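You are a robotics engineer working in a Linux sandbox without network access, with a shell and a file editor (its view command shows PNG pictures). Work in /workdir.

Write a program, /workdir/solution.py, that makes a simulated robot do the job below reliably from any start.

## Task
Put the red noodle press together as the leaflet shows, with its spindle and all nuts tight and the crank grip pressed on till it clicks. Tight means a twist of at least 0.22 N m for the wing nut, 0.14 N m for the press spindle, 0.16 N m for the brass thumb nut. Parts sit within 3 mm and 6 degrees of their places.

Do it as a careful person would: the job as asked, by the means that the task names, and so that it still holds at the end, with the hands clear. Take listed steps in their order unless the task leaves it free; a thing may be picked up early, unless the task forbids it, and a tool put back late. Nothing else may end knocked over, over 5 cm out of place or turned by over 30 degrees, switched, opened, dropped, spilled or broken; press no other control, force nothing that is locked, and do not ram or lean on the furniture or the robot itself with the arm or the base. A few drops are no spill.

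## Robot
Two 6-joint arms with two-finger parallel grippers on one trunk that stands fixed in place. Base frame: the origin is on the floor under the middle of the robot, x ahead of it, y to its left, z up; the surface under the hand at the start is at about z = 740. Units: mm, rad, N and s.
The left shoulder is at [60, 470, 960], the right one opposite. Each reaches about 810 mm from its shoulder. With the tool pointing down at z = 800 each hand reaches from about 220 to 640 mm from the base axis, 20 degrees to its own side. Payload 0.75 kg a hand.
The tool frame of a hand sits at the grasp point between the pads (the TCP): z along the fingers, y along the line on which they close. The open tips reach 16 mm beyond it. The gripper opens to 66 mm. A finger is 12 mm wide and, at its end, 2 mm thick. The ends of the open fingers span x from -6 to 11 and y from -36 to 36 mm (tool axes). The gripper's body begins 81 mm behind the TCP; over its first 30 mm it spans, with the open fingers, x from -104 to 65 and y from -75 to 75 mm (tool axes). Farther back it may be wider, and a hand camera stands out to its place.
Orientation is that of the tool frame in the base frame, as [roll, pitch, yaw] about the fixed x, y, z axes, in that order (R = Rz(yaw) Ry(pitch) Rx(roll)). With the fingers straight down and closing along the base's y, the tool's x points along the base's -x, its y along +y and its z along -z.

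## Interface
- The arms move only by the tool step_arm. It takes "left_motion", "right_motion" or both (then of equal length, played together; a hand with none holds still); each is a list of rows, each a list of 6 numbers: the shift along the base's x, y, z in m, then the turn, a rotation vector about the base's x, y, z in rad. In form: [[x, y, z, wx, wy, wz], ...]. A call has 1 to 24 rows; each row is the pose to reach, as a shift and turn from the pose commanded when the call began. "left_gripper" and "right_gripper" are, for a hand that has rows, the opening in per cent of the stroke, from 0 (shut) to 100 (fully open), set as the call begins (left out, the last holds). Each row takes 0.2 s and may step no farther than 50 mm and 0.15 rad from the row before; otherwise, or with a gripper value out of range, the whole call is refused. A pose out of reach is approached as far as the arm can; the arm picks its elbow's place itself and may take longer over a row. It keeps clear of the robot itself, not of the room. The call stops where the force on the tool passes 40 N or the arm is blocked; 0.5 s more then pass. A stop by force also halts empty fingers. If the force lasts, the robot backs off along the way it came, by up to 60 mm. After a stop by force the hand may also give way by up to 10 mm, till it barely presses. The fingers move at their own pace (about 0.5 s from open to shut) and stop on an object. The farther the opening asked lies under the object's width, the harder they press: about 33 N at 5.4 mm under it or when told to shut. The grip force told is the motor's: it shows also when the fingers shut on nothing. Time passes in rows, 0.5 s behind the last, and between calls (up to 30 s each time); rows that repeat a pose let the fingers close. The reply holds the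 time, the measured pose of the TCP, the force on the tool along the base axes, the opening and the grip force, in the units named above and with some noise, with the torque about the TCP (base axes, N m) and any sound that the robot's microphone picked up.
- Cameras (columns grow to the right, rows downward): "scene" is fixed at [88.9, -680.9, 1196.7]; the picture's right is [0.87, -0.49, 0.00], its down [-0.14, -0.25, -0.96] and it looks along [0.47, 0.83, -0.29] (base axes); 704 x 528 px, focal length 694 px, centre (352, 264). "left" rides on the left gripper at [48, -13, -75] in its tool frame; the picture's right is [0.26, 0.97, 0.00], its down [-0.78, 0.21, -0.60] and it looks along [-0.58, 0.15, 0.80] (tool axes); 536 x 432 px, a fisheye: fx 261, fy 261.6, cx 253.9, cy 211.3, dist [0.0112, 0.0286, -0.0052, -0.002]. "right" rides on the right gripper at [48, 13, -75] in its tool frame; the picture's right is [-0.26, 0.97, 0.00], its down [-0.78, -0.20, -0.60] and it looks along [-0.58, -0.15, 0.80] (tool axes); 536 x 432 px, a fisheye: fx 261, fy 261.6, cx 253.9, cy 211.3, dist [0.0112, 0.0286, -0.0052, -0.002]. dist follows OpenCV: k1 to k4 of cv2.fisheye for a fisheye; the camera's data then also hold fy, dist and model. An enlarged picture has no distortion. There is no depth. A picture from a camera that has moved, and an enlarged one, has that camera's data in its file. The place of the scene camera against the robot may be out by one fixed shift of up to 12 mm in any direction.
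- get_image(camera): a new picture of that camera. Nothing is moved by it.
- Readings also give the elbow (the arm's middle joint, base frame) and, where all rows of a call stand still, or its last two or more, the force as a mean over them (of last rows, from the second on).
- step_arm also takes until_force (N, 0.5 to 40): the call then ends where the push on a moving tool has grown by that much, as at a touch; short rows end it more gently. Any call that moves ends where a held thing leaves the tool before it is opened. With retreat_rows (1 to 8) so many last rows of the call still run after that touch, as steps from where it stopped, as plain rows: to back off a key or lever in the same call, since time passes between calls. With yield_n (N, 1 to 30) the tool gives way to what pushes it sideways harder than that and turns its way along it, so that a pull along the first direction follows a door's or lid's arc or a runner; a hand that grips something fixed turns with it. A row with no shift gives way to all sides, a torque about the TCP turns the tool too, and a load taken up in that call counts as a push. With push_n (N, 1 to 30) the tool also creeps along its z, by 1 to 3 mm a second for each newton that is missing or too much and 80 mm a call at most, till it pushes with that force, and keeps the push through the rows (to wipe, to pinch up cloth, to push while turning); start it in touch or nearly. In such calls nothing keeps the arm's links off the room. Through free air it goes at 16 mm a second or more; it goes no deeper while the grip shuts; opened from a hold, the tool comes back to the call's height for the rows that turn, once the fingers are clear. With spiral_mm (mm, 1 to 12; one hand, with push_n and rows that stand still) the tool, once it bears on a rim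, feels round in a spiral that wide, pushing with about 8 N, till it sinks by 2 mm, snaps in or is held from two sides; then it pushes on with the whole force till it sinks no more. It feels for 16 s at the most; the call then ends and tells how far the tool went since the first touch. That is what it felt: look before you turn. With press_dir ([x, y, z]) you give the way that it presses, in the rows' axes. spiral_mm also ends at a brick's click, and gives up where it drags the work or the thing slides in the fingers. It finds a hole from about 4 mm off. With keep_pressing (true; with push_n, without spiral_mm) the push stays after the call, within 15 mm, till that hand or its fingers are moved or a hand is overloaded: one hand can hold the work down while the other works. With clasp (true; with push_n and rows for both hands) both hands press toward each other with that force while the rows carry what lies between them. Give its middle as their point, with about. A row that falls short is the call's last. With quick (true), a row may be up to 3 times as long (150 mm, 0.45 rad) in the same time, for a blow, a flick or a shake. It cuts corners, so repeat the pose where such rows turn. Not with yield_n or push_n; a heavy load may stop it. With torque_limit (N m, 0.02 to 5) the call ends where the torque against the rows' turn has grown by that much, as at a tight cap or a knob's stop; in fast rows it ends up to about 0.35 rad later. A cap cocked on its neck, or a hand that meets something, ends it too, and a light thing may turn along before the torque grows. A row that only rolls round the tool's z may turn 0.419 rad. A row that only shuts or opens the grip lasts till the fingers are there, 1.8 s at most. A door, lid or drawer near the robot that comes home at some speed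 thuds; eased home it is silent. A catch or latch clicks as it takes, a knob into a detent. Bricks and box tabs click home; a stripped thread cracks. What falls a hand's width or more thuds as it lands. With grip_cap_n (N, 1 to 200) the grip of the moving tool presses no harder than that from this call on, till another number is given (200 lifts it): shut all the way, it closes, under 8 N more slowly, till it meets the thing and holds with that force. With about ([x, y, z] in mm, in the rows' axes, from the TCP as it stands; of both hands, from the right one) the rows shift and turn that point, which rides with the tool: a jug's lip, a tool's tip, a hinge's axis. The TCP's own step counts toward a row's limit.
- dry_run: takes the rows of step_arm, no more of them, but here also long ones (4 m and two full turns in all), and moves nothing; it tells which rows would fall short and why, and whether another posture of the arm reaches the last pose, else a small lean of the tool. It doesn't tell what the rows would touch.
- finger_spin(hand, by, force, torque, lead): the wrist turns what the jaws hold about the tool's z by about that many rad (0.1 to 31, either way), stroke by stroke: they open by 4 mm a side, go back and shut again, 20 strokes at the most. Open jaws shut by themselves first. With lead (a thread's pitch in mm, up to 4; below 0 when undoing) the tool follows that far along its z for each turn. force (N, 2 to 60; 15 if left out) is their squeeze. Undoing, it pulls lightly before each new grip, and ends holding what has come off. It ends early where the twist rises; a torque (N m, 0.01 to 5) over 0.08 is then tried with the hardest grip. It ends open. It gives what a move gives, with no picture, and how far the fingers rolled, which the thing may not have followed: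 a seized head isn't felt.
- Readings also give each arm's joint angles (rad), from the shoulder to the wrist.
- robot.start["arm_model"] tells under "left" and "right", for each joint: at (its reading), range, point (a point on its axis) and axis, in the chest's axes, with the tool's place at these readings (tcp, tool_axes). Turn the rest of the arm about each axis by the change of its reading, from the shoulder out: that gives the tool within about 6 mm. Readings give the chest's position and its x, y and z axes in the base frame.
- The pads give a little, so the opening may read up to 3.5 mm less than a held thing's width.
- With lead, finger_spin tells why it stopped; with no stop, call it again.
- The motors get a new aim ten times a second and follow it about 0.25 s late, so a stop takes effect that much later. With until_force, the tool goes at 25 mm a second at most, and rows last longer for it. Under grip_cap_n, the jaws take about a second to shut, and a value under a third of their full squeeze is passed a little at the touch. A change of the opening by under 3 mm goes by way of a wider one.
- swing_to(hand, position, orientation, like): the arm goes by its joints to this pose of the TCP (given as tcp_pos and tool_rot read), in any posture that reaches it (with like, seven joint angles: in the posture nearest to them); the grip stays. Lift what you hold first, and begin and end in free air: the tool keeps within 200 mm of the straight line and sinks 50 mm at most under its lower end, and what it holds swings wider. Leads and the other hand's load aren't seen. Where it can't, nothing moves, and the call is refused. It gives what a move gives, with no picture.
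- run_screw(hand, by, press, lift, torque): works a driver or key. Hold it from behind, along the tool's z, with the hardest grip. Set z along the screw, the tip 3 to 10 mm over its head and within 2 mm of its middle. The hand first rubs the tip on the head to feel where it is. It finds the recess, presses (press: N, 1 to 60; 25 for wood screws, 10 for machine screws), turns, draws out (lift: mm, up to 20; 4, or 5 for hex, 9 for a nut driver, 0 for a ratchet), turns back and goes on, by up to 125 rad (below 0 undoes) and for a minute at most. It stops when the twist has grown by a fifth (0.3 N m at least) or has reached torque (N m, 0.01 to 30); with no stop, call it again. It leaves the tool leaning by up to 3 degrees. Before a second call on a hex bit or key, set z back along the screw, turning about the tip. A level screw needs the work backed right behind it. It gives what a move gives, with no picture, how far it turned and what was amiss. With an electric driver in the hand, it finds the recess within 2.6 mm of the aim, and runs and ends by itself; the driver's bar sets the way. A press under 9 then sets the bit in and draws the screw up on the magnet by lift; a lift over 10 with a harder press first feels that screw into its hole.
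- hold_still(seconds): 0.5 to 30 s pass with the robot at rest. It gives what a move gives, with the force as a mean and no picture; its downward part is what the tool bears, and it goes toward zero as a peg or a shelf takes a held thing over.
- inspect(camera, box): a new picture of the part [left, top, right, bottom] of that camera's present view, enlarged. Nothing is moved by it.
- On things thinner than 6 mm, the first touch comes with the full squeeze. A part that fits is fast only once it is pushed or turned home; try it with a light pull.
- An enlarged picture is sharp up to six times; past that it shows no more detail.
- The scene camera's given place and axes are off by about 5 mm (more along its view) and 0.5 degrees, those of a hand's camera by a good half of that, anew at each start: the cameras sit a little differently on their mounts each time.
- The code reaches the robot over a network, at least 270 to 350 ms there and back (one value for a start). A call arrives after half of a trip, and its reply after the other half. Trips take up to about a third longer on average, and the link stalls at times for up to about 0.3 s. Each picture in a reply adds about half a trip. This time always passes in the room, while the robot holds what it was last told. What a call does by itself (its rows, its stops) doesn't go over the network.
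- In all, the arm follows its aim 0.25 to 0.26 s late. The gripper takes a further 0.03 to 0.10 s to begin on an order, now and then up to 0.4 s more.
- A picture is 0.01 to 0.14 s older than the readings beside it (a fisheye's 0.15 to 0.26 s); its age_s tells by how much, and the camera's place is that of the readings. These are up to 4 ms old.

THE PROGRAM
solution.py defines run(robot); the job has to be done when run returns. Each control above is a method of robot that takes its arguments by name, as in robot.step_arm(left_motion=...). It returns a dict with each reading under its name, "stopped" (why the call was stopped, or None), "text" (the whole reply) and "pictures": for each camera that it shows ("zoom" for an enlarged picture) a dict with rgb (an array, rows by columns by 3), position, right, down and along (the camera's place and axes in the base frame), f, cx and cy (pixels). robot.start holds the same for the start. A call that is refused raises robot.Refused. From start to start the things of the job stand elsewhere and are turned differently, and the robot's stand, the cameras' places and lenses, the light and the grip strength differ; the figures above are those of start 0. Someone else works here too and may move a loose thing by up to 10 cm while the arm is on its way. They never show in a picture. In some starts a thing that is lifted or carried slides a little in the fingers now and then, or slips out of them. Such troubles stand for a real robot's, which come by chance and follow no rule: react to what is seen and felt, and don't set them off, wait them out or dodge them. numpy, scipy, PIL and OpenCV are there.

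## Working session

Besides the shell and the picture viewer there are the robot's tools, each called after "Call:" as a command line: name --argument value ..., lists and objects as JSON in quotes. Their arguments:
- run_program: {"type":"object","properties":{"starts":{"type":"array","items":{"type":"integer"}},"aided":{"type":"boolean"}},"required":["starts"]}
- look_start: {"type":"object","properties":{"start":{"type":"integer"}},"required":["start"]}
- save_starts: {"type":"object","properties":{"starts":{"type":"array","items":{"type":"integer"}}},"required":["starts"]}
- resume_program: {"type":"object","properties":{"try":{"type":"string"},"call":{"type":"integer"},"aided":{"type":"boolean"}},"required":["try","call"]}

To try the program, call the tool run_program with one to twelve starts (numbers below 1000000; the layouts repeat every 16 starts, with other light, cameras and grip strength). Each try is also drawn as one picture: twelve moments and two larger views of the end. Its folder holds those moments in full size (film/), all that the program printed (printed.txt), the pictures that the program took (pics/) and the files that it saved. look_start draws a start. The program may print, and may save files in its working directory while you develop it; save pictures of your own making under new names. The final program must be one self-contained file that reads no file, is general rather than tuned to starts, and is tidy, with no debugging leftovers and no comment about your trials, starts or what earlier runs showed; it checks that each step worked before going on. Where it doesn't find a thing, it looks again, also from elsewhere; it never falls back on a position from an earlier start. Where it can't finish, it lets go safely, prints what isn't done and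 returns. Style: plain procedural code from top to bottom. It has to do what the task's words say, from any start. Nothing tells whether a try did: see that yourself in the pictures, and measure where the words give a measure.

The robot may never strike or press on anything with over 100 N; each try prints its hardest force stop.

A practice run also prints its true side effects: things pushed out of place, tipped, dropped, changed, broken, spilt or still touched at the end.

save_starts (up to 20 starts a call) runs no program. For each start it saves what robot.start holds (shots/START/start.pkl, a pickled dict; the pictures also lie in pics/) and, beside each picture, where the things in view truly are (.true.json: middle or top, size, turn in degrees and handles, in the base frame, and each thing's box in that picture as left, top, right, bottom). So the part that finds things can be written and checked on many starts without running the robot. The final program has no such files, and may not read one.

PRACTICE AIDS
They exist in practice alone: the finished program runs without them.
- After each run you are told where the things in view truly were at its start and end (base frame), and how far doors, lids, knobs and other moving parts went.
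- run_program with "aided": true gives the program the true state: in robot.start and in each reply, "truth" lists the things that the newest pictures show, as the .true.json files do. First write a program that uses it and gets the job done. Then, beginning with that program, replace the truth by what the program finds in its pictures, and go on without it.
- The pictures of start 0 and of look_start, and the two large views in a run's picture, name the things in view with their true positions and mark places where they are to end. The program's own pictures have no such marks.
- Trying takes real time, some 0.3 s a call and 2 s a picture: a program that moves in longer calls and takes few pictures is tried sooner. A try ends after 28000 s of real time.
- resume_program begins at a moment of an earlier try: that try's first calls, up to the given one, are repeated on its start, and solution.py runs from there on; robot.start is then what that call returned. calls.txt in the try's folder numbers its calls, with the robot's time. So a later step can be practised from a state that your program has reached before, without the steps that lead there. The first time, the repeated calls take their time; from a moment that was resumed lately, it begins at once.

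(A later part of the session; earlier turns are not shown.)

```bash
cd /workdir; (python3 dry.py 0 1 2 3 4 5 6 7 > /tmp/dryA.txt 2>&1 &) ; (python3 dry.py 8 9 10 11 12 13 14 15 > /tmp/dryB.txt 2>&1 &) ; cat src/m_job.py src/k_screw.py
```

```text
# ---------------------------------------------------------------- the job

def carrier(job):
    return next((arm for arm in job["arms"].values() if arm["load"]), None)


def near_seat(job, name):
    gap = (job["things"].get(name, np.eye(4)) - seat_of(job, name))[:3, 3]
    return length(gap[:2]) < (55 if name == "sieve" else 12) and -15 < gap[2] < SEATS[name][2] + 25


def take_next(job, name):
    """Take up the part, or whatever has to be moved first; the later parts are got out while the spindle can rake."""
    for other in [name] + list(PARTS[-3:]) * (name == "spindle"):
        job["move"] = {"name": other}
        if other not in job["things"]:
            raise Setback("the %s isn't found" % kind_of(other))
        if job["cleared"].count(other) < 8 and (not ready(job, other) and make_room(job, other)
                                                or other != name and fetch(job, other)):
            job["cleared"].append(other)
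            return
    job["move"], move = {"name": name}, plan_move(job, name)
    if np.isinf(move["cost"]):
        raise Setback("no grip can bring the %s to its seat" % kind_of(name))
    take(job, move)


def bring(job, name):
    """Take the part up, by way of a handier place if need be; returns the arm and the pose to give it."""
    for _ in range(12):
        if not carrier(job):
            take_next(job, name)
        if job["move"]["final"]:
            return carrier(job), job["move"]["pose"]
        put_down(job, carrier(job), job["move"]["pose"])
    raise Setback("the %s can't be brought into a good grip" % kind_of(name))


def add_part(job, name):
    """Do what is left to do for this part, and check that it sits as it should."""
    kind = kind_of(name)
    if not (near_seat(job, name) and (kind in THREADS or seated(job, name))):
        arm, seat = bring(job, name)
        job["heard"] = ""
        goal = slide_in(job, arm, seat) if name == "sieve" else fit_part(job, arm, seat)
        if name == "crank grip":
            press_on(job, arm, goal)
        if kind in THREADS:
            start_thread(job, arm, goal)
        else:
            let_go(job, arm)
    if kind in THREADS:
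        screw_down(job, job["last arm"], name)
    if not sight_seated(job, job["last arm"], name):
        raise Setback("the %s isn't seen in its seat" % kind)
    if not seated(job, name):
        raise Setback("the %s isn't home" % kind)
    pose, seat, play = job["things"][name], seat_of(job, name)[:3, 3], 1.9 if name == "barrel" else 0.6
    job["things"][name] = upright(*(seat + np.clip(pose[:3, 3] - seat, -play, play) * (1, 1, 0)), yaw_of(pose))
    job["fitted"].append(name)


def back_off(job, arm):
    if clearance(job, arm, joints_now(arm), arm["opening"], bodies_of(job), arm["load"]) < 10:
        draw_back(job, arm)


def look_at_seat(job, name):
    """Look from two sides whether the part is on the press."""
    spot = job["things"][name][:3, 3]
    for arm in (job["last arm"], other_arm(job, job["last arm"])):
        pose = viewpoint(job, arm, spot, 170, job["chance"].uniform(0.35, 0.65), job["chance"].uniform(-0.4, 0.4))
        if pose is not None:
            travel(job, arm, pose, STROKE)
            if sight_seated(job, arm, name):
                return True
    return False


def check_sieve(job):
    """The sieve lies loose on the stand; if two looks show it knocked out of its seat, it is to be fitted again."""
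    if "sieve" not in job["fitted"]:
        return
    home, job["move"] = job["things"]["sieve"], {"name": "sieve"}
    if all(look_at_seat(job, "sieve") and not seated(job, "sieve") for _ in range(2)):
        job["fitted"].remove("sieve")
    else:
        job["things"]["sieve"] = home


def release(job, arm, opening):
    """Open the fingers at least so far, where they are, and take the hand away from what is near."""
    if arm["load"]:
        job["things"][arm["load"][0]], arm["load"] = tool_now(arm) @ arm["load"][1], None
    if arm["opening"] < opening - 5:
        drive(job, arm, [], opening, wait=1)
    back_off(job, arm)


def recover(job, repeated):
    """After a setback, free the hands and make sure where the part is that they dealt with."""
    name, arm = job["move"]["name"], carrier(job)
    if arm and holding(arm):
        back_off(job, arm)
        if arm["unseen"] < 2:
            if arm["opening"] < arm["pinch"][1] - 5:
                look_at_load(job, arm)
            if repeated or askew(job, arm):
                job["move"].update(pose=spare_place(job, arm), final=False)
            return
        feel_down(job, arm)
    for each in job["arms"].values():
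        release(job, each, release_opening(kind_of(name), stroke_opening(kind_of(name)) - 9))
    if name in job["fitted"]:
        return
    due = name == to_do(job)[0]
    if not (due and near_seat(job, name) and look_at_seat(job, name)):
        find_again(job, name)
    if due and name not in job["things"]:
        job["things"][name] = seat_of(job, name)
        if not look_at_seat(job, name):
            del job["things"][name]
    if arm:
        check_sieve(job)


def assemble(job):
    survey(job)
    setbacks, troubled = [], False
    while to_do(job) and setbacks.count(to_do(job)[0]) < 12:
        name = to_do(job)[0]
        try:
            if troubled:
                recover(job, setbacks.count(name) % 3 == 2)
            troubled = False
            add_part(job, to_do(job)[0])
            if not to_do(job):
                check_sieve(job)
        except (Setback, job["robot"].Refused) as setback:
            print("%s: %s" % (name, setback))
            setbacks, troubled = setbacks + [name], True


def clear_hands(job):
    """Set down whatever is still held and take both hands away."""
    for arm in sorted(job["arms"].values(), key=lambda arm: arm is not carrier(job)):
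        for _ in range(3):
            try:
                if holding(arm) and arm["unseen"]:
                    feel_down(job, arm)
                elif holding(arm):
                    put_down(job, arm, spare_place(job, arm))
                release(job, arm, 45)
                park(job, arm)
                break
            except (Setback, job["robot"].Refused) as setback:
                print(setback)


def run(robot):
    job = start_job(robot)
    try:
        assemble(job)
    except (Setback, robot.Refused) as setback:
        print(setback)
    clear_hands(job)
    print("Not done: " + ", ".join(to_do(job)) if to_do(job) else "The noodle press is put together.")
# ---------------------------------------------------------------- screwing
# The arms can't bring a hand straight above the press, so a slanting hand swings round the screw's axis.

SWING_STEP = 5 * DEG
# The twist (N m) to be read on each nut: well over what is asked, as the joints' friction adds about 0.1.
FIRM = {"wing nut": 0.52, "thumb nut": 0.42}


def turning_grip(kind, axis, azimuth, tilt):
    """The tool's pose for a stroke; the fingers reach a little farther than for carrying."""
    ahead = np.stack(np.broadcast_arrays(np.cos(azimuth), np.sin(azimuth), 0), -1)
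    return shifted(grip_pose(GRIPS[kind][0], azimuth, tilt), axis + (6 if kind == "wing nut" else 2) * ahead)


def stroke_opening(kind):
    return 50 if kind == "wing nut" else GRIPS[kind][1] + 12


def stroke_ranges(job, name):
    """For each hand that reaches the part, its longest clockwise stroke: (tilt, first azimuth, span)."""
    kind, ranges = kind_of(name), {}
    azimuths = np.arange(0, 2 * np.pi, SWING_STEP)
    ends = [turning_grip(kind, axis, azimuths[:, None], TILTS)
            for axis in (seat_of(job, name)[:3, 3], job["things"][name][:3, 3] + 5 * UP)]
    ends.append(drawn_back(ends[1]))
    for hand, arm in job["arms"].items():
        stretched = joints_for(arm, np.stack(ends))[..., 2].min(0) < 0.82
        costs = way_costs(job, arm, ends, stroke_opening(kind), bodies_of(job, [name]), np.where(stretched, np.inf, 0))
        room = stroke_room(costs, 28)
        side, tilt = np.unravel_index((room - 6 * (TILTS - GRIPS[kind][3]) ** 2).argmax(), room.shape)
        if room[side, tilt] > 2:
            ranges[hand] = (TILTS[tilt], azimuths[side], room[side, tilt] * SWING_STEP)
    if not ranges:
        raise Setback("no hand can turn the %s" % kind)
    return ranges


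def choose_stroke(ranges, wings, snug, busy):
    """The (hand, azimuth, span) that turns the part farthest; pads on the wings' tips hold only a free nut."""
    strokes = []
    for hand, (_, first, span) in ranges.items():
        for delay in np.arange(0, span - 0.1, SWING_STEP):
            lag = 0 if wings is None else (wings - first + delay + 20 * DEG) % np.pi - 20 * DEG
            gain = span - delay - snug * max(22 * DEG - lag, 0)
            penalty = 9 * (lag > 100 * DEG) + snug * 3 * (lag > 65 * DEG or gain < 0.15)
            penalty += (hand != busy) * (0.3 if wings is None else 1.2)
            strokes.append((gain - penalty, hand, first - delay, span - delay))
    return max(strokes)[1:]


def swing(arm, start, axis, angle, sink):
    """The joints on the tool's way clockwise round an upright axis, sinking as it goes."""
    shares = np.linspace(0, 1, int(abs(angle) / 0.13) + 2)
    return joints_for(arm, np.array([about(axis, -sink * share * UP, -angle * share * UP) @ start for share in shares]))


def turn(job, arm, kind, start, axis, angle, opening=None):
    """Turn what the fingers hold, or will hold when shut; returns the tool's new goal."""
    path = swing(arm, start, axis, angle, THREADS[kind][0] * angle / (2 * np.pi))
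    go(job, arm, path[1:], opening, wait=int(opening is not None), since=path[0])
    return tool_at(arm, path[-1])


def reach_round(job, arm, kind, goal, axis):
    """Take the open hand round the part to where the next stroke begins."""
    angle = wrap(yaw_of(goal @ inverse(tool_now(arm))) - 0.3) + 0.3
    path = swing(arm, goal, axis, angle, 0)[::-1]
    raised = joints_for(arm, shifted(tool_at(arm, path), 4 * UP))
    go(job, arm, np.r_[raised[:-1], path[-1:]], stroke_opening(kind), wait=1)


def change_hands(job, before, arm, kind, goal):
    """Take the hand that was at the part away, and bring this one to the goal."""
    set_grip(job, before, stroke_opening(kind))
    draw_back(job, before)
    travel(job, arm, drawn_back(goal), stroke_opening(kind))
    glide(job, arm, drawn_back(goal, 0.25), 8.0)


def sight_on_thread(job, arm, name, pose):
    """The pose of a part on its thread as this hand's camera shows it."""
    kind = kind_of(name)
    marks = rim_of(kind, pose)
    view = photograph(job, arm, marks[marks[:, 2] > carry(pose, GRIPS[kind][0])[2] - 25], 20)
    screens, pivot = view["fingers"] + press_bodies(job), carry(pose, GRIPS[kind][0])
    likeliest = best_yaw([view], SHAPES[kind], pose, PERIODS[kind], screens)
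    results = []
    for trial in likeliest @ turning(2, np.arange(0, PERIODS[kind] - 0.1, np.pi / 6)):
        motion, share, _ = locate(view, [(SHAPES[kind], trial)], pivot, freedom_of(kind, trial, 1.2, 0.003, 0.12), screens)
        results.append((share, motion @ trial))
        if share > 0.53:
            break
    share, pose = max(results, key=lambda result: result[0])
    if share < 0.35:
        raise Setback("the %s isn't seen on its thread" % kind)
    return levelled(pose, GRIPS[kind][0])


def sight_shank(job, arm, pose, tilt, first, span):
    """The tight spindle's pose, turned as views from all along the hand's stroke show its square shank."""
    views, pivot = [], carry(pose, 105 * UP)
    for azimuth in (first - span, first - span / 2, first):
        reach_round(job, arm, "spindle", turning_grip("spindle", pose[:3, 3], azimuth, tilt), pose[:3, 3])
        view = photograph(job, arm, ball_points(pivot, 32))
        screens = view["fingers"] + press_bodies(job) + [(SHANK, pose)]
        motion = locate(view, [(CORES["spindle"], pose)], pivot, 1.2 * np.eye(6)[:3], screens)[0]
        views.append({**view, "pose": inverse(motion) @ view["pose"]})
    return best_marked(views, SHANK, pose @ turning(2, np.arange(0, 90, 3) * DEG))


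def twist_home(job, arm, kind, goal, axis, span):
    """Turn a nut in small steps, while the pads hold it and till it is firm; returns the highest twist felt."""
    count, widest, twists = int(span / (10 * DEG)) + 1, 0, []
    for step in range(count):
        goal = turn(job, arm, kind, goal, axis, span / count, None if step else 0)
        widest, twists = max(widest, arm["opening"]), twists + [arm["moment"][2]]
        if twists[-1] > FIRM[kind] or (30 < widest > arm["opening"] + 1.2 and twists[-1] > 0.2):
            break
    return max(twists)


def screw_down(job, arm, name):
    """Turn a part that sits on its thread, stroke by stroke, till it is firm or the pads keep slipping round it."""
    kind, pose, ranges = kind_of(name), job["things"][name], stroke_ranges(job, name)
    winged, (pitch, _) = kind == "wing nut", THREADS[kind]
    hand, twists, stance, snug = choose_stroke(ranges, None, False, arm["hand"])[0], [], None, True
    for _ in range(70):
        goal, choices = turning_grip(kind, pose[:3, 3], ranges[hand][1], ranges[hand][0]), ranges
        if hand != stance:
            change_hands(job, arm, job["arms"][hand], kind, goal)
            arm, stance, choices = job["arms"][hand], hand, {hand: ranges[hand]} if stance else ranges
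        else:
            reach_round(job, arm, kind, goal, pose[:3, 3])
        pose = job["things"][name] = sight_on_thread(job, arm, name, pose)
        left = (pose - seat_of(job, name))[2, 3]
        snug = kind in FIRM and left < (3.4 if snug else 2.4)
        hand, azimuth, span = choose_stroke(choices, yaw_of(pose) if winged else None, snug and winged, hand)
        if hand != stance:
            continue
        goal = turning_grip(kind, pose[:3, 3], azimuth, ranges[hand][0])
        if azimuth != ranges[hand][1]:
            reach_round(job, arm, kind, goal, pose[:3, 3])
        if length((tool_now(arm) - goal)[:3, 3]) > 2:
            settle(job, arm, goal, 1.6)
        if snug:
            twists.append(twist_home(job, arm, kind, goal, pose[:3, 3], span))
        else:
            turn(job, arm, kind, goal, pose[:3, 3], span, 0)
            twists.append(arm["moment"][2])
        idle = min(np.median(twists[:-3]), 0.15) if len(twists) > 7 else 0.08
        slipping = not winged and len(twists) > 2 and min(twists[-3:]) > idle + (0.22 if snug else 0.13)
        if left < 3.5 and (slipping or (snug and twists[-1] > FIRM[kind])):
            break
        pose = shifted(pose, -min(pitch * span / (2 * np.pi), max(left, 0)) * UP)
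    else:
        raise Setback("the %s doesn't get tight" % kind)
    set_grip(job, arm, stroke_opening(kind))
    job["things"][name] = (sight_shank(job, arm, pose, *ranges[hand]) if kind == "spindle"
                           else sight_on_thread(job, arm, name, pose))
    draw_back(job, arm)


def start_thread(job, arm, goal):
    """Give the held part its first turn under a light push, and leave it on its thread."""
    name, held = arm["load"]
    kind, axis, start = kind_of(name), (goal @ held)[:3, 3], shifted(goal, -4 * UP)
    path = swing(arm, start, axis, 2.0, 0)
    free = in_range(path) & (path[:, 2] > 0.8) & (clearance(job, arm, path, GRIPS[kind][1], bodies_of(job)) > 1)
    free &= joints_for(arm, drawn_back(tool_at(arm, path)))[:, 2] > 0.7
    span = 2.0 * (np.cumprod(free[1:]).sum()) / (len(path) - 1)
    job["things"][name], arm["load"] = upright(*axis, yaw_of(goal @ held) - span), None
    if span:
        turn(job, arm, kind, start, axis, span)
```

```bash
cd /workdir; cat src/l_rake.py; cat src/j_handle.py
```

```text
# ---------------------------------------------------------------- making room
# Behind the stand the fingers don't reach the table, but the spindle, held as a stick, does.

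# Where the stick can be set into a part to drag it, and the room it has there; other parts are pushed.
HOOKS = {"ring": ([(0, 0, 1.5)], 16), "sieve": ([(0, 0, 7)], 26),
         "wheel": ([(18.6 * a, 18.6 * b, 1.5) for a, b in SQUARE], 7)}
PUSH_GAP = 8.0
RAKE_WAYS = turning(2, AZIMUTHS[::3] + 5 * DEG)[:, :3, 0]
# The stick's tip goes ahead, so that it tips nothing over; it may also lean aside, at a cost.
LEANS = np.array([(8, 0, 0), (8, 20, 0.4), (8, -20, 0.4), (24, 0, 0.5), (22, 22, 0.8), (22, -22, 0.8)])
STICK_LEANS = np.array([[frame(turn=(ahead * np.cross(way, UP) + aside * way) * DEG) for ahead, aside, _ in LEANS]
                        for way in RAKE_WAYS])


def without(job, *names):
    return {**job, "things": {name: pose for name, pose in job["things"].items() if name not in names}}


def in_its_turn(job, name):
    """The job with just those loose things on the table that will be there when this part is due."""
    things = {"spindle": shifted(job["things"]["block"], 4 * UP), **job["things"]}
    return without({**job, "things": things}, *to_do(job)[:to_do(job).index(name)])


def handy(job, name, shift=0 * UP):
    """Whether a hand can take the part up from the table, with some room to spare, were it shifted so."""
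    kind, pose, job = kind_of(name), shifted(job["things"][name], shift), in_its_turn(job, name)
    return any(table_costs(job, arm, name, pose, pinch, TILTS if standing(pose) else ANY_TILTS).min() < 3.2
               for pinch in [main_pinch(kind)] + PINCHES.get(kind, []) for arm in job["arms"].values())


def well_out(job, name, shift=0 * UP):
    """Whether the part is handy even if it lies a little off."""
    return all(handy(job, name, shift + 7 * way) for way in RAKE_WAYS[::3])


def openness(job, name, spot):
    """From how many sides a hand could take the part up at this spot."""
    (middle, _, opening, _), job = GRIPS[kind_of(name)], in_its_turn(job, name)
    grips = shifted(grip_pose(middle * UP, AZIMUTHS[:, None], TILTS[4:7]), spot * (1, 1, 0) + TABLE * UP)
    costs = [way_costs(job, arm, [grips, drawn_back(grips)], opening, bodies_of(job, [name])) for arm in job["arms"].values()]
    return np.interp(np.min(costs, 2), (1.2, 2.5), (1, 0)).sum(1).max()


def stick_starts(kind, pose):
    """Where the stick's tip may come down (choice, way, 3), and how far it goes before the part moves."""
    if kind in HOOKS:
        return carry(pose, HOOKS[kind][0])[:, None] + 0 * RAKE_WAYS, HOOKS[kind][1]
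    middle = carry(pose, middle_of(SHAPES[kind])) * (1, 1, 0) + (TABLE + 1.5) * UP
    rim = rim_of(kind, pose) - middle
    behind = np.where(abs(np.cross(RAKE_WAYS[:, None], rim)[..., 2]) < 12, -RAKE_WAYS @ rim.T, 0).max(1)
    return (middle - (behind[:, None] + 5 + PUSH_GAP) * RAKE_WAYS)[None], PUSH_GAP


def rake_strokes(job, arm, name, pose, held, run):
    """(cost, the part's shift, the tool's poses) for each way in which this hand can rake the part so far."""
    kind, others = kind_of(name), bodies_of(job, [name, "spindle"])
    shifts, (starts, gap), rim = RAKE_WAYS * run, stick_starts(kind, pose), rim_of(kind, pose)
    rims = rim + np.multiply.outer((0, 0.5, 1), shifts)[:, :, None]
    x, y, _ = np.moveaxis(carry(inverse(job["things"]["stand"]), rims), -1, 0)
    room = np.minimum.reduce([distance_to(others, rims, 20.0), 170 - x, x + 285, 290 - abs(y)]).min(-1)
    ends, rise = starts + shifts + gap * RAKE_WAYS, (rim[:, 2].max() - TABLE + 14) * UP
    tips = np.stack([starts + rise, starts, ends, ends + rise - 4 * RAKE_WAYS])[..., None, None, :]
    sticks = tips[1:3] + np.arange(5, 100, 10)[:, None] * STICK_LEANS[:, :, None, :3, 2]
    free = (distance_to(others, sticks, 11.0).min((0, -1)) > 10) & (room.min(0) > min(room[0, 0] - 0.5, 5))[:, None]
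    turns = turning(2, np.arctan2(*(pose[:3, 3] - arm["shoulder"])[1::-1]) + np.arange(-6, 7) * 10 * DEG)
    poses = shifted(STICK_LEANS[:, :, None] @ turns @ turning(2, -yaw_of(inverse(held))) @ inverse(held), tips + UP)
    costs = np.where(free, LEANS[:, 2], np.inf)[..., None] + np.zeros(len(turns))
    costs += way_costs(job, arm, list(poses), GRIPS["spindle"][1], others + [(SHAPES[kind], pose)], costs)
    best = [np.unravel_index(costs[:, way].argmin(), costs[:, way].shape) for way in range(len(shifts))]
    return [(costs[choice, way, lean, side] + 3 / max(room[2, way], 2), shifts[way], poses[:, choice, way, lean, side])
            for way, (choice, lean, side) in enumerate(best) if np.isfinite(costs[choice, way, lean, side])]


def stick_moves(job):
    """For each hand that can, the move that takes the spindle from its block with the flattest grip, and back."""
    pose, pinch, moves = levelled(job["things"]["spindle"], 0 * UP), main_pinch("spindle"), {}
    for hand, arm in job["arms"].items():
        for tilt, costs in zip(TILTS, table_costs(job, arm, "spindle", pose, pinch).T):
            if costs.min() < 1.5:
                moves[hand] = {"name": "spindle", "arm": arm, "pinch": pinch, "pose": pose, "final": False,
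                               "grip": grip_pose(pinch[0], AZIMUTHS[costs.argmin()], tilt)}
    return moves


def plan_rake(job, name, moves, busy=None):
    """Search for the cheapest series of strokes to an open place; returns the first one's move, with its poses."""
    start, seen, sides, best = job["things"][name], set(), {}, {"cost": np.inf}
    longest = 48 if kind_of(name) in HOOKS else 21 + GRIPS[kind_of(name)][1] / 2
    queue = [(3.0 * (hand != busy), 0 * UP, hand, None) for hand in moves]
    while queue and len(seen) < 250:
        cost, shift, hand, first = queue.pop(np.argmin([entry[0] for entry in queue]))
        cell = tuple(np.rint(shift[:2] / 14))
        if cost >= best["cost"] or (cell, hand) in seen:
            continue
        seen.add((cell, hand))
        if cell not in sides:
            sides[cell] = openness(job, name, start[:3, 3] + shift)
        total = cost + 0.4 * max(6 - sides[cell], 0) ** 2
        if first and sides[cell] > min(sides[0, 0] + 0.5, 2) and total < best["cost"]:
            best = cheapest([best, {**first, "cost": total + 4 * (not well_out(job, name, shift))}])
        if sides[cell] < 6 or not first:
            queue += [(cost + 3, shift, other, first) for other in moves if other != hand]
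            queue += [(cost + toll, shift + step, hand, first or {**moves[hand], "stroke": poses, "shift": step})
                      for run in (longest, 0.6 * longest, 0.35 * longest)[:1 if first else 3] for toll, step, poses in rake_strokes(
                          job, moves[hand]["arm"], name, shifted(start, shift), inverse(moves[hand]["grip"]), run)]
    return best


def follow(job, arm, name, shift):
    """Find the raked part anew, which should have gone by this shift."""
    expected, views, side = shifted(job["things"][name], shift), [], np.sign(arm["shoulder"][1])
    x, y, _ = carry(expected, middle_of(SHAPES[kind_of(name)]))
    for elevation, swing, spread in ((0.95, -0.5, 0.42), (0.8, -0.8, 0.5), (1.1, 0.0, 0.5), (0.9, 0.5, 0.55)):
        job["things"][name] = expected
        view = view_from(job, arm, np.array([x, y, TABLE + 15]), 500 * spread + 30, elevation, side * swing, spread=spread)
        views += [view] if view else []
        del job["things"][name]
        search(job, [name], views, table_grid(x - 100, x + 100, y - 100, y + 100, 4.0), len(views) > 1 or not standing(expected))
        if name in job["things"]:
            return
    raise Setback("the %s isn't seen where it was raked" % kind_of(name))


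def rake(job, name, move):
    """Take the spindle and drag or push the part with it, for as long as this hand is the best for it."""
    arm, moves, shift = move["arm"], stick_moves(job), 0 * UP
    take(job, move)
    job["touched"].add(name)
    for _ in range(10):
        follow(job, arm, name, shift)
        if well_out(job, name):
            break
        plan = plan_rake(job, name, moves, arm["hand"])
        if plan.get("arm") is not arm:
            break
        travel(job, arm, plan["stroke"][0])
        look_at_load(job, arm)
        check_hold(job, arm)
        tip, shift = arm["load"][1][:3, 3], plan["shift"]
        slip = carry(plan["stroke"][1], inverse(move["grip"])[:3, 3]) - carry(plan["stroke"][1], tip)
        _, start, end, above = shifted(plan["stroke"], slip)
        glide(job, arm, shifted(start, 5 * UP), 6.0)
        settle(job, arm, start, 1.2, tip, 3)
        go(job, arm, np.r_[straight(arm, start, end, 5.0), straight(arm, end, above, 8.0)])


def ready(job, name):
    """Whether the part is handy and, if it is the next one, has a good way to a seat that overhangs no other."""
    if name == "sieve":
        shadow = rim_of(name, seat_of(job, name)) * (1, 1, 0) + (TABLE + 3) * UP
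        if distance_to(bodies_of(job, ["stand", name]), shadow).min() < 5:
            return False
    return handy(job, name) and (name != to_do(job)[0] or plan_move(job, name)["cost"] < 10)


def raking_move(job, name):
    if name == "spindle" or "spindle" in job["fitted"] or "spindle" not in job["things"] or handy(job, name):
        return cheapest([])
    return plan_rake(job, name, stick_moves(job))


def make_room(job, name):
    """Take up a neighbour that is in the part's way, or rake the part out; False if neither would help."""
    if "spindle" in job["things"] and "spindle" not in job["fitted"] and not standing(job["things"]["spindle"]):
        best = aside_move(job, "spindle")
    else:
        best = raking_move(job, name)
    spots = np.array([job["things"][name][:3, 3]] + [job["things"]["stand"][:3, 3]] * (name == "sieve"))
    for other in to_do(job):
        if other in job["things"] and other not in (name, "spindle") and length(spots - job["things"][other][:3, 3]).min() < 170:
            trial = without(job, other)
            cost = 3 + (0 if ready(trial, name) else raking_move(trial, name)["cost"])
            if cost < best["cost"]:
                move = aside_move(job, other)
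                best = {**move, "cost": cost} if np.isfinite(move["cost"]) else best
    if "stroke" in best:
        rake(job, name, best)
    elif np.isfinite(best["cost"]):
        take(job, best)
    return np.isfinite(best["cost"])


def fetch(job, name):
    """Take up a part that lies far back, to put it down in front; False if it doesn't or there is no good grip."""
    far_back = (inverse(job["things"]["stand"]) @ job["things"][name])[0, 3] > 20
    move = aside_move(job, name) if far_back else cheapest([])
    if move["cost"] < 8:
        take(job, move)
    return move["cost"] < 8


# ---------------------------------------------------------------- taking parts and putting them in place

def freedom_of(kind, pose, shift, lean, spin):
    """Rows of freedom for a part: shifts along the base axes, leans and, unless it is round, its spin."""
    rows = np.zeros((6, 6))
    rows[:3, :3], rows[3:, 3:] = np.diag(np.ones(3) * shift), (pose[:3, :3] * (lean, lean, spin * (kind in PERIODS))).T
    return rows[rows.any(1)]


def sight_part(job, arm, name):
    """Find a part on the table from close by; False if it isn't where it was."""
    kind, pose = kind_of(name), job["things"][name]
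    view = photograph(job, arm, rim_of(kind, pose), 28)
    screens = view["fingers"] + [body for body in bodies_of(job, [name]) if length((body[1] - pose)[:3, 3]) < 150]
    freedom = freedom_of(kind, pose, (3, 3, 1.2), 0.03 if kind == "spindle" or lean_of(pose) > 0.03 else 0.003, 0.1)
    share, found = 0, pose
    for spin in (0, 0.3, -0.3)[:3 if kind in GRIP_SIDES and standing(pose) else 1]:
        trial = shifted(pose @ turning(2, spin), (found - pose)[:3, 3])
        motion, fitting, _ = locate(view, [(SHAPES[kind], trial)], carry(trial, GRIPS[kind][0]), freedom, screens, 4)
        if fitting > share:
            share, found = fitting, motion @ trial
        if share > 0.55:
            break
    if share > 0.42:
        job["things"][name] = found
    else:
        job["misses"].append((kind, pose))
    return share > 0.42


def set_grip(job, arm, opening):
    go(job, arm, [], opening, wait=1)


def holding(arm):
    return arm["load"] is not None and 2.5 < arm["opening"] < arm["width"] + 3


def levelled(pose, point):
    """The pose set upright about the given point of its own."""
    turn = turning(2, yaw_of(pose))
    return shifted(turn, carry(pose, point) - carry(turn, point))


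def take(job, move):
    """Pick a part up with the grip of this move."""
    name, arm, (spot, width, opening, _) = move["name"], move["arm"], move["pinch"]
    kind, job["move"] = kind_of(name), move

    def grip_on(pose):
        return (levelled(pose, spot) if standing(pose) else pose) @ move["grip"]

    travel(job, arm, drawn_back(grip_on(job["things"][name])), opening)
    if not sight_part(job, arm, name):
        raise Setback("the %s was no longer where it had been" % kind)
    goal, arm["pinch"] = grip_on(job["things"][name]), move["pinch"]
    job["touched"].add(name)
    glide(job, arm, drawn_back(goal, 0.3), 8.0)
    glide(job, arm, drawn_back(goal, 0.12), 4.0)
    settle(job, arm, goal, 0.9)
    held = inverse(tool_now(arm)) @ job["things"][name]
    set_grip(job, arm, 0)
    if not -5 < arm["opening"] - width < 3:
        raise Setback("the fingers closed to %.0f mm on the %s" % (arm["opening"], kind))
    held[1, 3] -= carry(held, spot)[1]
    del job["things"][name]
    arm.update(load=(name, held), width=arm["opening"], unseen=0)
    glide(job, arm, shifted(goal, lift_for(name) * UP), 8.0)


def sight_load(job, arm, view):
    """Find how the held part sits in the fingers, even if it has slid down or swung round in them."""
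    name, held = arm["load"]
    kind, tool = kind_of(name), tool_now(arm)
    pivot, best, found = carry(tool, TIP - 4 * UP), 0.36, None
    slips = [(0, 0)] * 2 + [(10, 0), (20, 0), (30, 0), (0, 25), (0, -25), (10, 25), (10, -25), (0, 50), (0, -50)]
    for index, (slide, pitch) in enumerate(slips):
        pose, doubt = about(pivot, -slide * UP, pitch * DEG * tool[:3, 1]) @ tool @ held, 4 if index else 1
        rows = np.diag([0.8 * doubt, 0.5, 0.8 * doubt, 0.012, 0.025 * doubt, 0.012])
        freedom = np.c_[rows[:, :3] @ tool[:3, :3].T, rows[:, 3:] @ tool[:3, :3].T]
        if kind in ("wing nut", "spindle", "wheel", "thumb nut"):
            freedom = np.r_[freedom, [np.r_[0, 0, 0, (0.3 if slide else 0.05) * pose[:3, 2]]]]
        motion, share, _ = locate(view, [(SHAPES[kind], pose)], pivot, freedom, view["fingers"] + press_bodies(job))
        if share > best + 0.08 * (index > 1) and distance_to([(SHAPES[kind], motion @ pose)], pivot[None])[0] < 8:
            best, found = share, motion @ pose
        if best > (0.5 if index else 0.55):
            break
    arm["unseen"] = arm["unseen"] + 1 if found is None else 0
    if found is None:
        raise Setback("the %s isn't seen in the fingers" % kind)
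    arm["load"] = (name, inverse(tool) @ found)


def look_at_load(job, arm):
    sight_load(job, arm, photograph(job, arm, rim_of(kind_of(arm["load"][0]), tool_now(arm) @ arm["load"][1])))


def askew(job, arm):
    """Whether the held part sits so far from the chosen grip that it has to be taken anew."""
    gap, (spot, width, _, _) = job["move"]["grip"] @ arm["load"][1], arm["pinch"]
    return lean_of(gap) > 8 * DEG or length(carry(gap, spot) - spot) > 6.5 or arm["opening"] < width - 5


def check_hold(job, arm):
    if askew(job, arm):
        raise Setback("the %s sits askew in the fingers" % kind_of(arm["load"][0]))


def sight_press(job, name, view, pivot, screens):
    """The small motion that takes the press, without this part, from where it is thought to be to where it is seen."""
    motion, share, _ = locate(view, press_bodies(job, name), pivot, np.diag([2.0] * 3 + [0.005] * 3), view["fingers"] + screens)
    return motion if share > 0.4 else np.eye(4)


def aim_load(job, arm, seat):
    """Look at the held part and the press together; returns the tool's pose that puts the part in its seat."""
    name = arm["load"][0]
    kind, mouth = kind_of(name), seat[:3, 3] + SEATS[name][2] * UP
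    points = np.r_[rim_of(kind, tool_now(arm) @ arm["load"][1]), ball_points(mouth, 42)]
    view = photograph(job, arm, points, 5)
    sight_load(job, arm, view)
    check_hold(job, arm)
    screens, mate = [(SHAPES[kind], tool_now(arm) @ arm["load"][1])], SEATS[name][0]
    motion = sight_press(job, name, view, mouth, screens)
    if mate != "stand":
        screens += view["fingers"] + [(body, motion @ pose) for body, pose in press_bodies(job, mate)]
        finer, share, _ = locate(view, [(SHAPES[mate], motion @ job["things"][mate])], mouth,
                                 freedom_of(mate, seat, (0.8, 0.8, 0.3), 0, 0.03), screens)
        motion = finer @ motion if share > 0.45 else motion
    return motion @ seat @ inverse(arm["load"][1])


def height_above(arm, goal):
    origin = arm["load"][1][:3, 3]
    return (carry(tool_now(arm), origin) - carry(goal, origin))[2]


def lower(job, arm, goal, start, end):
    """Lower the held part from one height above its seat to another; returns by how much it stays behind."""
    top = shifted(goal, start * UP)
    go(job, arm, straight(arm, top, shifted(goal, end * UP), 3.0), since=joints_for(arm, top))
    return height_above(arm, goal) - end


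def feel_round(job, arm, goal, height, radius):
    """Circle with a light push, so that the part drops in where it fits; returns by how much it stays behind."""
    angles = np.linspace(0, 4 * np.pi, 22)
    circling = radius * np.sin(np.linspace(0, np.pi, 22))[:, None] ** 0.5 * np.c_[np.cos(angles), np.sin(angles), 0 * angles]
    path = joints_for(arm, shifted(goal, np.nan_to_num(circling) + height * UP))
    go(job, arm, path, since=path[0])
    return height_above(arm, goal) - height


def insert(job, arm, goal, depth):
    """Let the held part down by the depth, to where it should come to rest; False if it sticks on the way."""
    origin = arm["load"][1][:3, 3]
    searches = ((1.2, 0), (1.2, -8), (1.2, 16), (2.5, -8)) if arm["load"][0] == "wheel" else ((1.5, 0), (3.0, 0))
    glide(job, arm, shifted(goal, (depth + 7) * UP), 4.0)
    settle(job, arm, shifted(goal, (depth + 3) * UP), 0.6, origin)
    heights = np.r_[depth + 3, np.arange(depth - 9, 0, -14), -4]
    for start, stop in zip(heights, heights[1:]):
        behind, allowed = lower(job, arm, goal, start, stop), 6.3 if stop > 0 else 7.3
        for radius, degrees in searches:
            if behind > allowed:
                goal = about(carry(goal, origin), turn=degrees * DEG * UP) @ goal
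                behind = feel_round(job, arm, goal, stop, radius)
        if behind > allowed:
            return False
    return True


def press_on(job, arm, goal):
    """Bear down on the held crank grip, a little harder each time, till it clicks; then ease off and open."""
    joints, force = joints_for(arm, shifted(goal, -4 * UP)), 0
    while not clicked(job) and force < 10:
        force += 2
        go(job, arm, [joints] * 2, since=joints, push=(force - 1, force))
    go(job, arm, [joints_now(arm)] * 2, GRIPS["crank grip"][1] + 9, since=joints_now(arm), push=(force / 2, 0))


def clicked(job):
    return max(job["heard"].rfind("snap"), job["heard"].rfind("click")) > job["heard"].rfind("pop")


def draw_back(job, arm):
    """Draw the hand back from a grip, or lift its load, as far as the arm reaches."""
    tool = tool_now(arm)
    path = straight(arm, tool, shifted(tool, 20 * UP) if arm["load"] else drawn_back(tool), 8.0)
    if in_range(path[0]):
        go(job, arm, path[np.cumprod(in_range(path)) > 0])


def let_go(job, arm):
    """Stop pushing, open the fingers and draw the hand back."""
    name, held = arm["load"]
    job["things"][name], arm["load"] = tool_now(arm) @ held, None
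    go(job, arm, [joints_now(arm)] * 2, release_opening(kind_of(name), arm["pinch"][1]), since=joints_now(arm))
    draw_back(job, arm)


def put_down(job, arm, pose):
    """Set the held part down on the table."""
    name = arm["load"][0]
    travel(job, arm, shifted(pose @ inverse(arm["load"][1]), lift_for(name) * UP))
    look_at_load(job, arm)
    goal = pose @ inverse(arm["load"][1])
    if name != "spindle" or not standing(pose):
        settle(job, arm, shifted(goal, 5 * UP), 1.0, arm["load"][1][:3, 3])
        lower(job, arm, goal, 5, -1.5)
    elif not insert(job, arm, goal, 45):
        raise Setback("the spindle doesn't go back into its block")
    let_go(job, arm)
    left = job["things"][name]
    job["things"][name] = upright(*left[:2, 3], pose[2, 3], yaw_of(left)) if standing(pose) else pose


def feel_down(job, arm):
    """Lower a part that can't be made out in the fingers till it bears on a free spot of the table."""
    goal = spare_place(job, arm) @ inverse(arm["load"][1])
    travel(job, arm, shifted(goal, 56 * UP))
    for height in range(56, 0, -8):
        if lower(job, arm, goal, height, height - 8) > 6.5:
            break


def sight_seated(job, arm, name):
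    """Find a part that was left on the press, where it was let go or in its seat; False if it isn't seen there."""
    kind, left = kind_of(name), job["things"][name]
    home = upright(*seat_of(job, name)[:3, 3], yaw_of(left))
    view = photograph(job, arm, np.r_[rim_of(kind, left), ball_points(home[:3, 3], 55)], 5)
    motion = sight_press(job, name, view, home[:3, 3], [(SHAPES[kind], left)])
    screens, results = view["fingers"] + [(body, motion @ place) for body, place in press_bodies(job, name)], []
    trials = [(left, (1, 1, 2), 0.02), (motion @ home, (1, 1, 2), 0.02), (shifted(left, 4 * UP), (2.5, 2.5, 2.5), 0.09)]
    if kind == "sieve":
        trials += [(motion @ seat_of(job, name) @ frame((-back, 0, 0), (0, 0, yaw)), (6, 2, 0.5), 0.02)
                   for back in (10, 35) for yaw in (0, 0.25, -0.25)]
    for index, (pose, shift, lean) in enumerate(trials):
        if index < 2 or max(result[0] for result in results) < 0.48:
            freedom = freedom_of(kind, pose, shift, lean, 0.005 if kind in THREADS else 0.05)
            change, share, _ = locate(view, [(SHAPES[kind], pose)], pose[:3, 3], freedom, screens)
            results.append((share - 0.04 * (index > 1), inverse(motion) @ change @ pose))
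    share, pose = max(results, key=lambda result: result[0])
    job["things"][name] = pose if share > 0.4 else left
    return share > 0.4


def seated(job, name):
    """Whether the part, as last seen, is down in its seat; that guides all parts but the sieve, which has a stop."""
    gap = inverse(seat_of(job, name)) @ job["things"][name]
    return (length(gap[:2, 3]) < 4.5 and abs(gap[2, 3]) < 2.4 and lean_of(gap) < 4.5 * DEG
            and (name != "sieve" or (gap[0, 3] > -0.5 and abs(yaw_of(gap)) < 4 * DEG))
            and (name != "crank grip" or clicked(job)))


def slide_in(job, arm, seat):
    """Bring the held sieve in under the platform and slide it between the rails up to their stop."""
    ahead, loose = seat[:3, 0], bodies_of(job, ["stand"])
    starts = [far for far in (80, 60, 40) if distance_to(loose, rim_of("sieve", seat) - far * ahead + 26 * UP).min() > 5]
    travel(job, arm, shifted(seat @ inverse(arm["load"][1]), 26 * UP - max(starts, default=20) * ahead))
    goal = aim_load(job, arm, seat)
    slide = max([far for far in (40, 25, 12) if distance_to(loose, rim_of("sieve", seat) - far * ahead).min() > 5], default=6)
    settle(job, arm, shifted(goal, 11 * UP - slide * ahead), 0.7, arm["load"][1][:3, 3])
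    glide(job, arm, shifted(goal, 2.5 * UP - slide * ahead), 4.0)
    short, beyond = shifted(goal, 2 * UP - 6 * ahead), shifted(goal, 5 * ahead - UP)
    settle(job, arm, short, 0.9, arm["load"][1][:3, 3], 3)
    go(job, arm, straight(arm, short, beyond, 2.0), since=joints_for(arm, short))


def fit_part(job, arm, seat):
    """Bring the held part over its seat and let it down as far as it goes freely; returns the tool's pose there."""
    name = arm["load"][0]
    rest = THREADS[kind_of(name)][1] if kind_of(name) in THREADS else CATCH * (name == "crank grip")
    depth = SEATS[name][2] - rest
    travel(job, arm, shifted(seat @ inverse(arm["load"][1]), (rest + depth + 14) * UP))
    for _ in range(3):
        goal = shifted(aim_load(job, arm, seat), rest * UP)
        if insert(job, arm, goal, depth):
            return goal
        glide(job, arm, shifted(goal, (depth + 8) * UP), 5.0)
    raise Setback("the %s doesn't go into its seat" % kind_of(name))
```

```bash
cd /workdir; python3 - < lint.py; sleep 330; cat /tmp/dryA.txt /tmp/dryB.txt | cut -c1-220 | head -80
```

```text
unused ['restore', 'show_truth', 'go_on']
longest line 278
0 37s  |rig [0.6]sp@r-40/63:7.8 ri(622,34) ri(626,-14) ri(630,-62) [1.2]r21/42:6.0 [0.8]l10/42:2.0(22s) |spe [2.0]wh@r32/20:4.2 [0.9]l-40/48:1.2 l115/r50 |whl [2.0]l-120/35:2.6
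1 18s  |spe [2.0]wh@r28/10:4.1 [0.9]cr@l-26/28:2.0 [0.6]r130/55:1.4 l65/r95 |whl [2.0]r110/42:2.6
2 52s  |wi2 [0.9]sp@l-30/63:11.4 wi(642,40) wi(630,14) wi(632,-15) [0.6]sp@r-40/63:5.3 wi(603,-18) [1.2]r51/42:3.8 l85/r85(34s) |spe [2.1]wh@r-8/20:4.2 [0.7]th@l-50/20:1.5 [0.9]l-40/48:1.2 l115/r50 |whl [2.0]l-140/35:2.6
3 42s  |pin [0.6]sp@r130/63:16.0 pi(621,18) pi(619,43) [1.1]l-69/48:2.5 |wi1 [0.6]sp@r130/63:5.5 wi(633,-71) wi(649,-78) wi(651,-107) [1.1]r20/35:5.1 RANGE(travel) ELB l100/r75 |spe [2.0]wh@r21/10:4.2 [0.6]r130/55:1.4 l6
4 40s  |sie [0.6]r107/42:1.9 RANGE(slide_in) RANGE(let_go) |wi2 [0.9]r86/0:6.3 [0.7]r-50/55:3.2 l40/r80(25s) |spe [2.0]wh@r27/20:4.3 [0.6]r110/63:2.4 l70/r50 |whl [2.0]l-110/55:2.8
5 33s  |sie [0.7]wi@l-10/10:3.0 [0.6]l74/10:1.4 |spe [2.3]wh@r40/35:4.7 [0.9]l-30/63:7.6 th(633,78) ELB th(613,106) [1.0]th@l-77/42:2.2 [0.9]l-40/48:1.2 l115/r50 |whl [2.0]l-0/35:2.6 |crp [0.9]r-22/55:3.1 RANGE(travel) E
6 49s  |spe [2.0]wh@r23/28:4.3 [0.6]r-40/63:8.9 cr(605,19) cr(621,12) cr(637,-12) cr(640,-41) [1.4]cr@r43/48:2.8 [0.9]l-40/48:1.2 l115/r50(28s) |whl [2.0]l20/35:2.6
7 43s  |spe [2.0]wh@r38/20:4.2 [0.9]l-30/63:11.8 th(611,68) th(591,96) th(588,131) th(603,162) [0.7]th@l-59/28:1.7 [0.9]l-40/48:1.2 l115/r50 |whl [2.0]l-120/35:2.6
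8 45s  |sie [0.8]ri@l-44/0:3.0 [0.6]l99/10:1.4 |wi1 [0.6]sp@l-0/63:8.8 wi(596,165) wi(593,194) wi(591,223) [1.3]l-99/42:2.9 l140(24s) |spe [2.4]wh@r38/35:4.8 [0.6]l-20/35:1.0 l140 |whl [2.0]l20/35:2.6
9 43s  |rig [0.7]ba@l-17/10:7.6 [0.6]sp@l-0/63:4.6 ri(602,195) ri(622,239) [0.9]l-78/42:2.2(28s) |whl [2.2]l-9/35:3.6
10 37s  |rig [0.7]ba@l-25/10:8.0 [0.9]sp@l-30/63:5.0 ri(631,79) ri(627,127) [1.0]l-68/48:2.3 |spe [2.2]wh@r38/35:4.6 [0.9]l-40/48:1.2 l115/r50 |whl [2.0]l-110/35:2.6
11 29s  |spe [2.0]wh@r38/20:4.2 [0.6]r-40/63:6.4 th(620,5) th(640,-23) th(643,-58) [1.2]th@r30/42:2.4 [0.9]l-40/48:1.2 l115/r50 |whl [2.0]l-130/35:2.6
12 28s  |spe [2.0]wh@l-26/20:4.3 [0.6]l-90/35:1.0 l140 |whl [2.0]l-160/35:2.6
13 20s  |spe [2.0]wh@r42/28:4.3 [0.7]cr@l-15/0:1.4 [0.9]l-40/48:1.2 l115/r50 |whl [2.0]l-110/35:2.6
14 33s  |spe [2.0]wh@r34/20:4.2 [0.6]r130/55:1.7 l100/r65 |whl [2.0]l50/42:2.6
```

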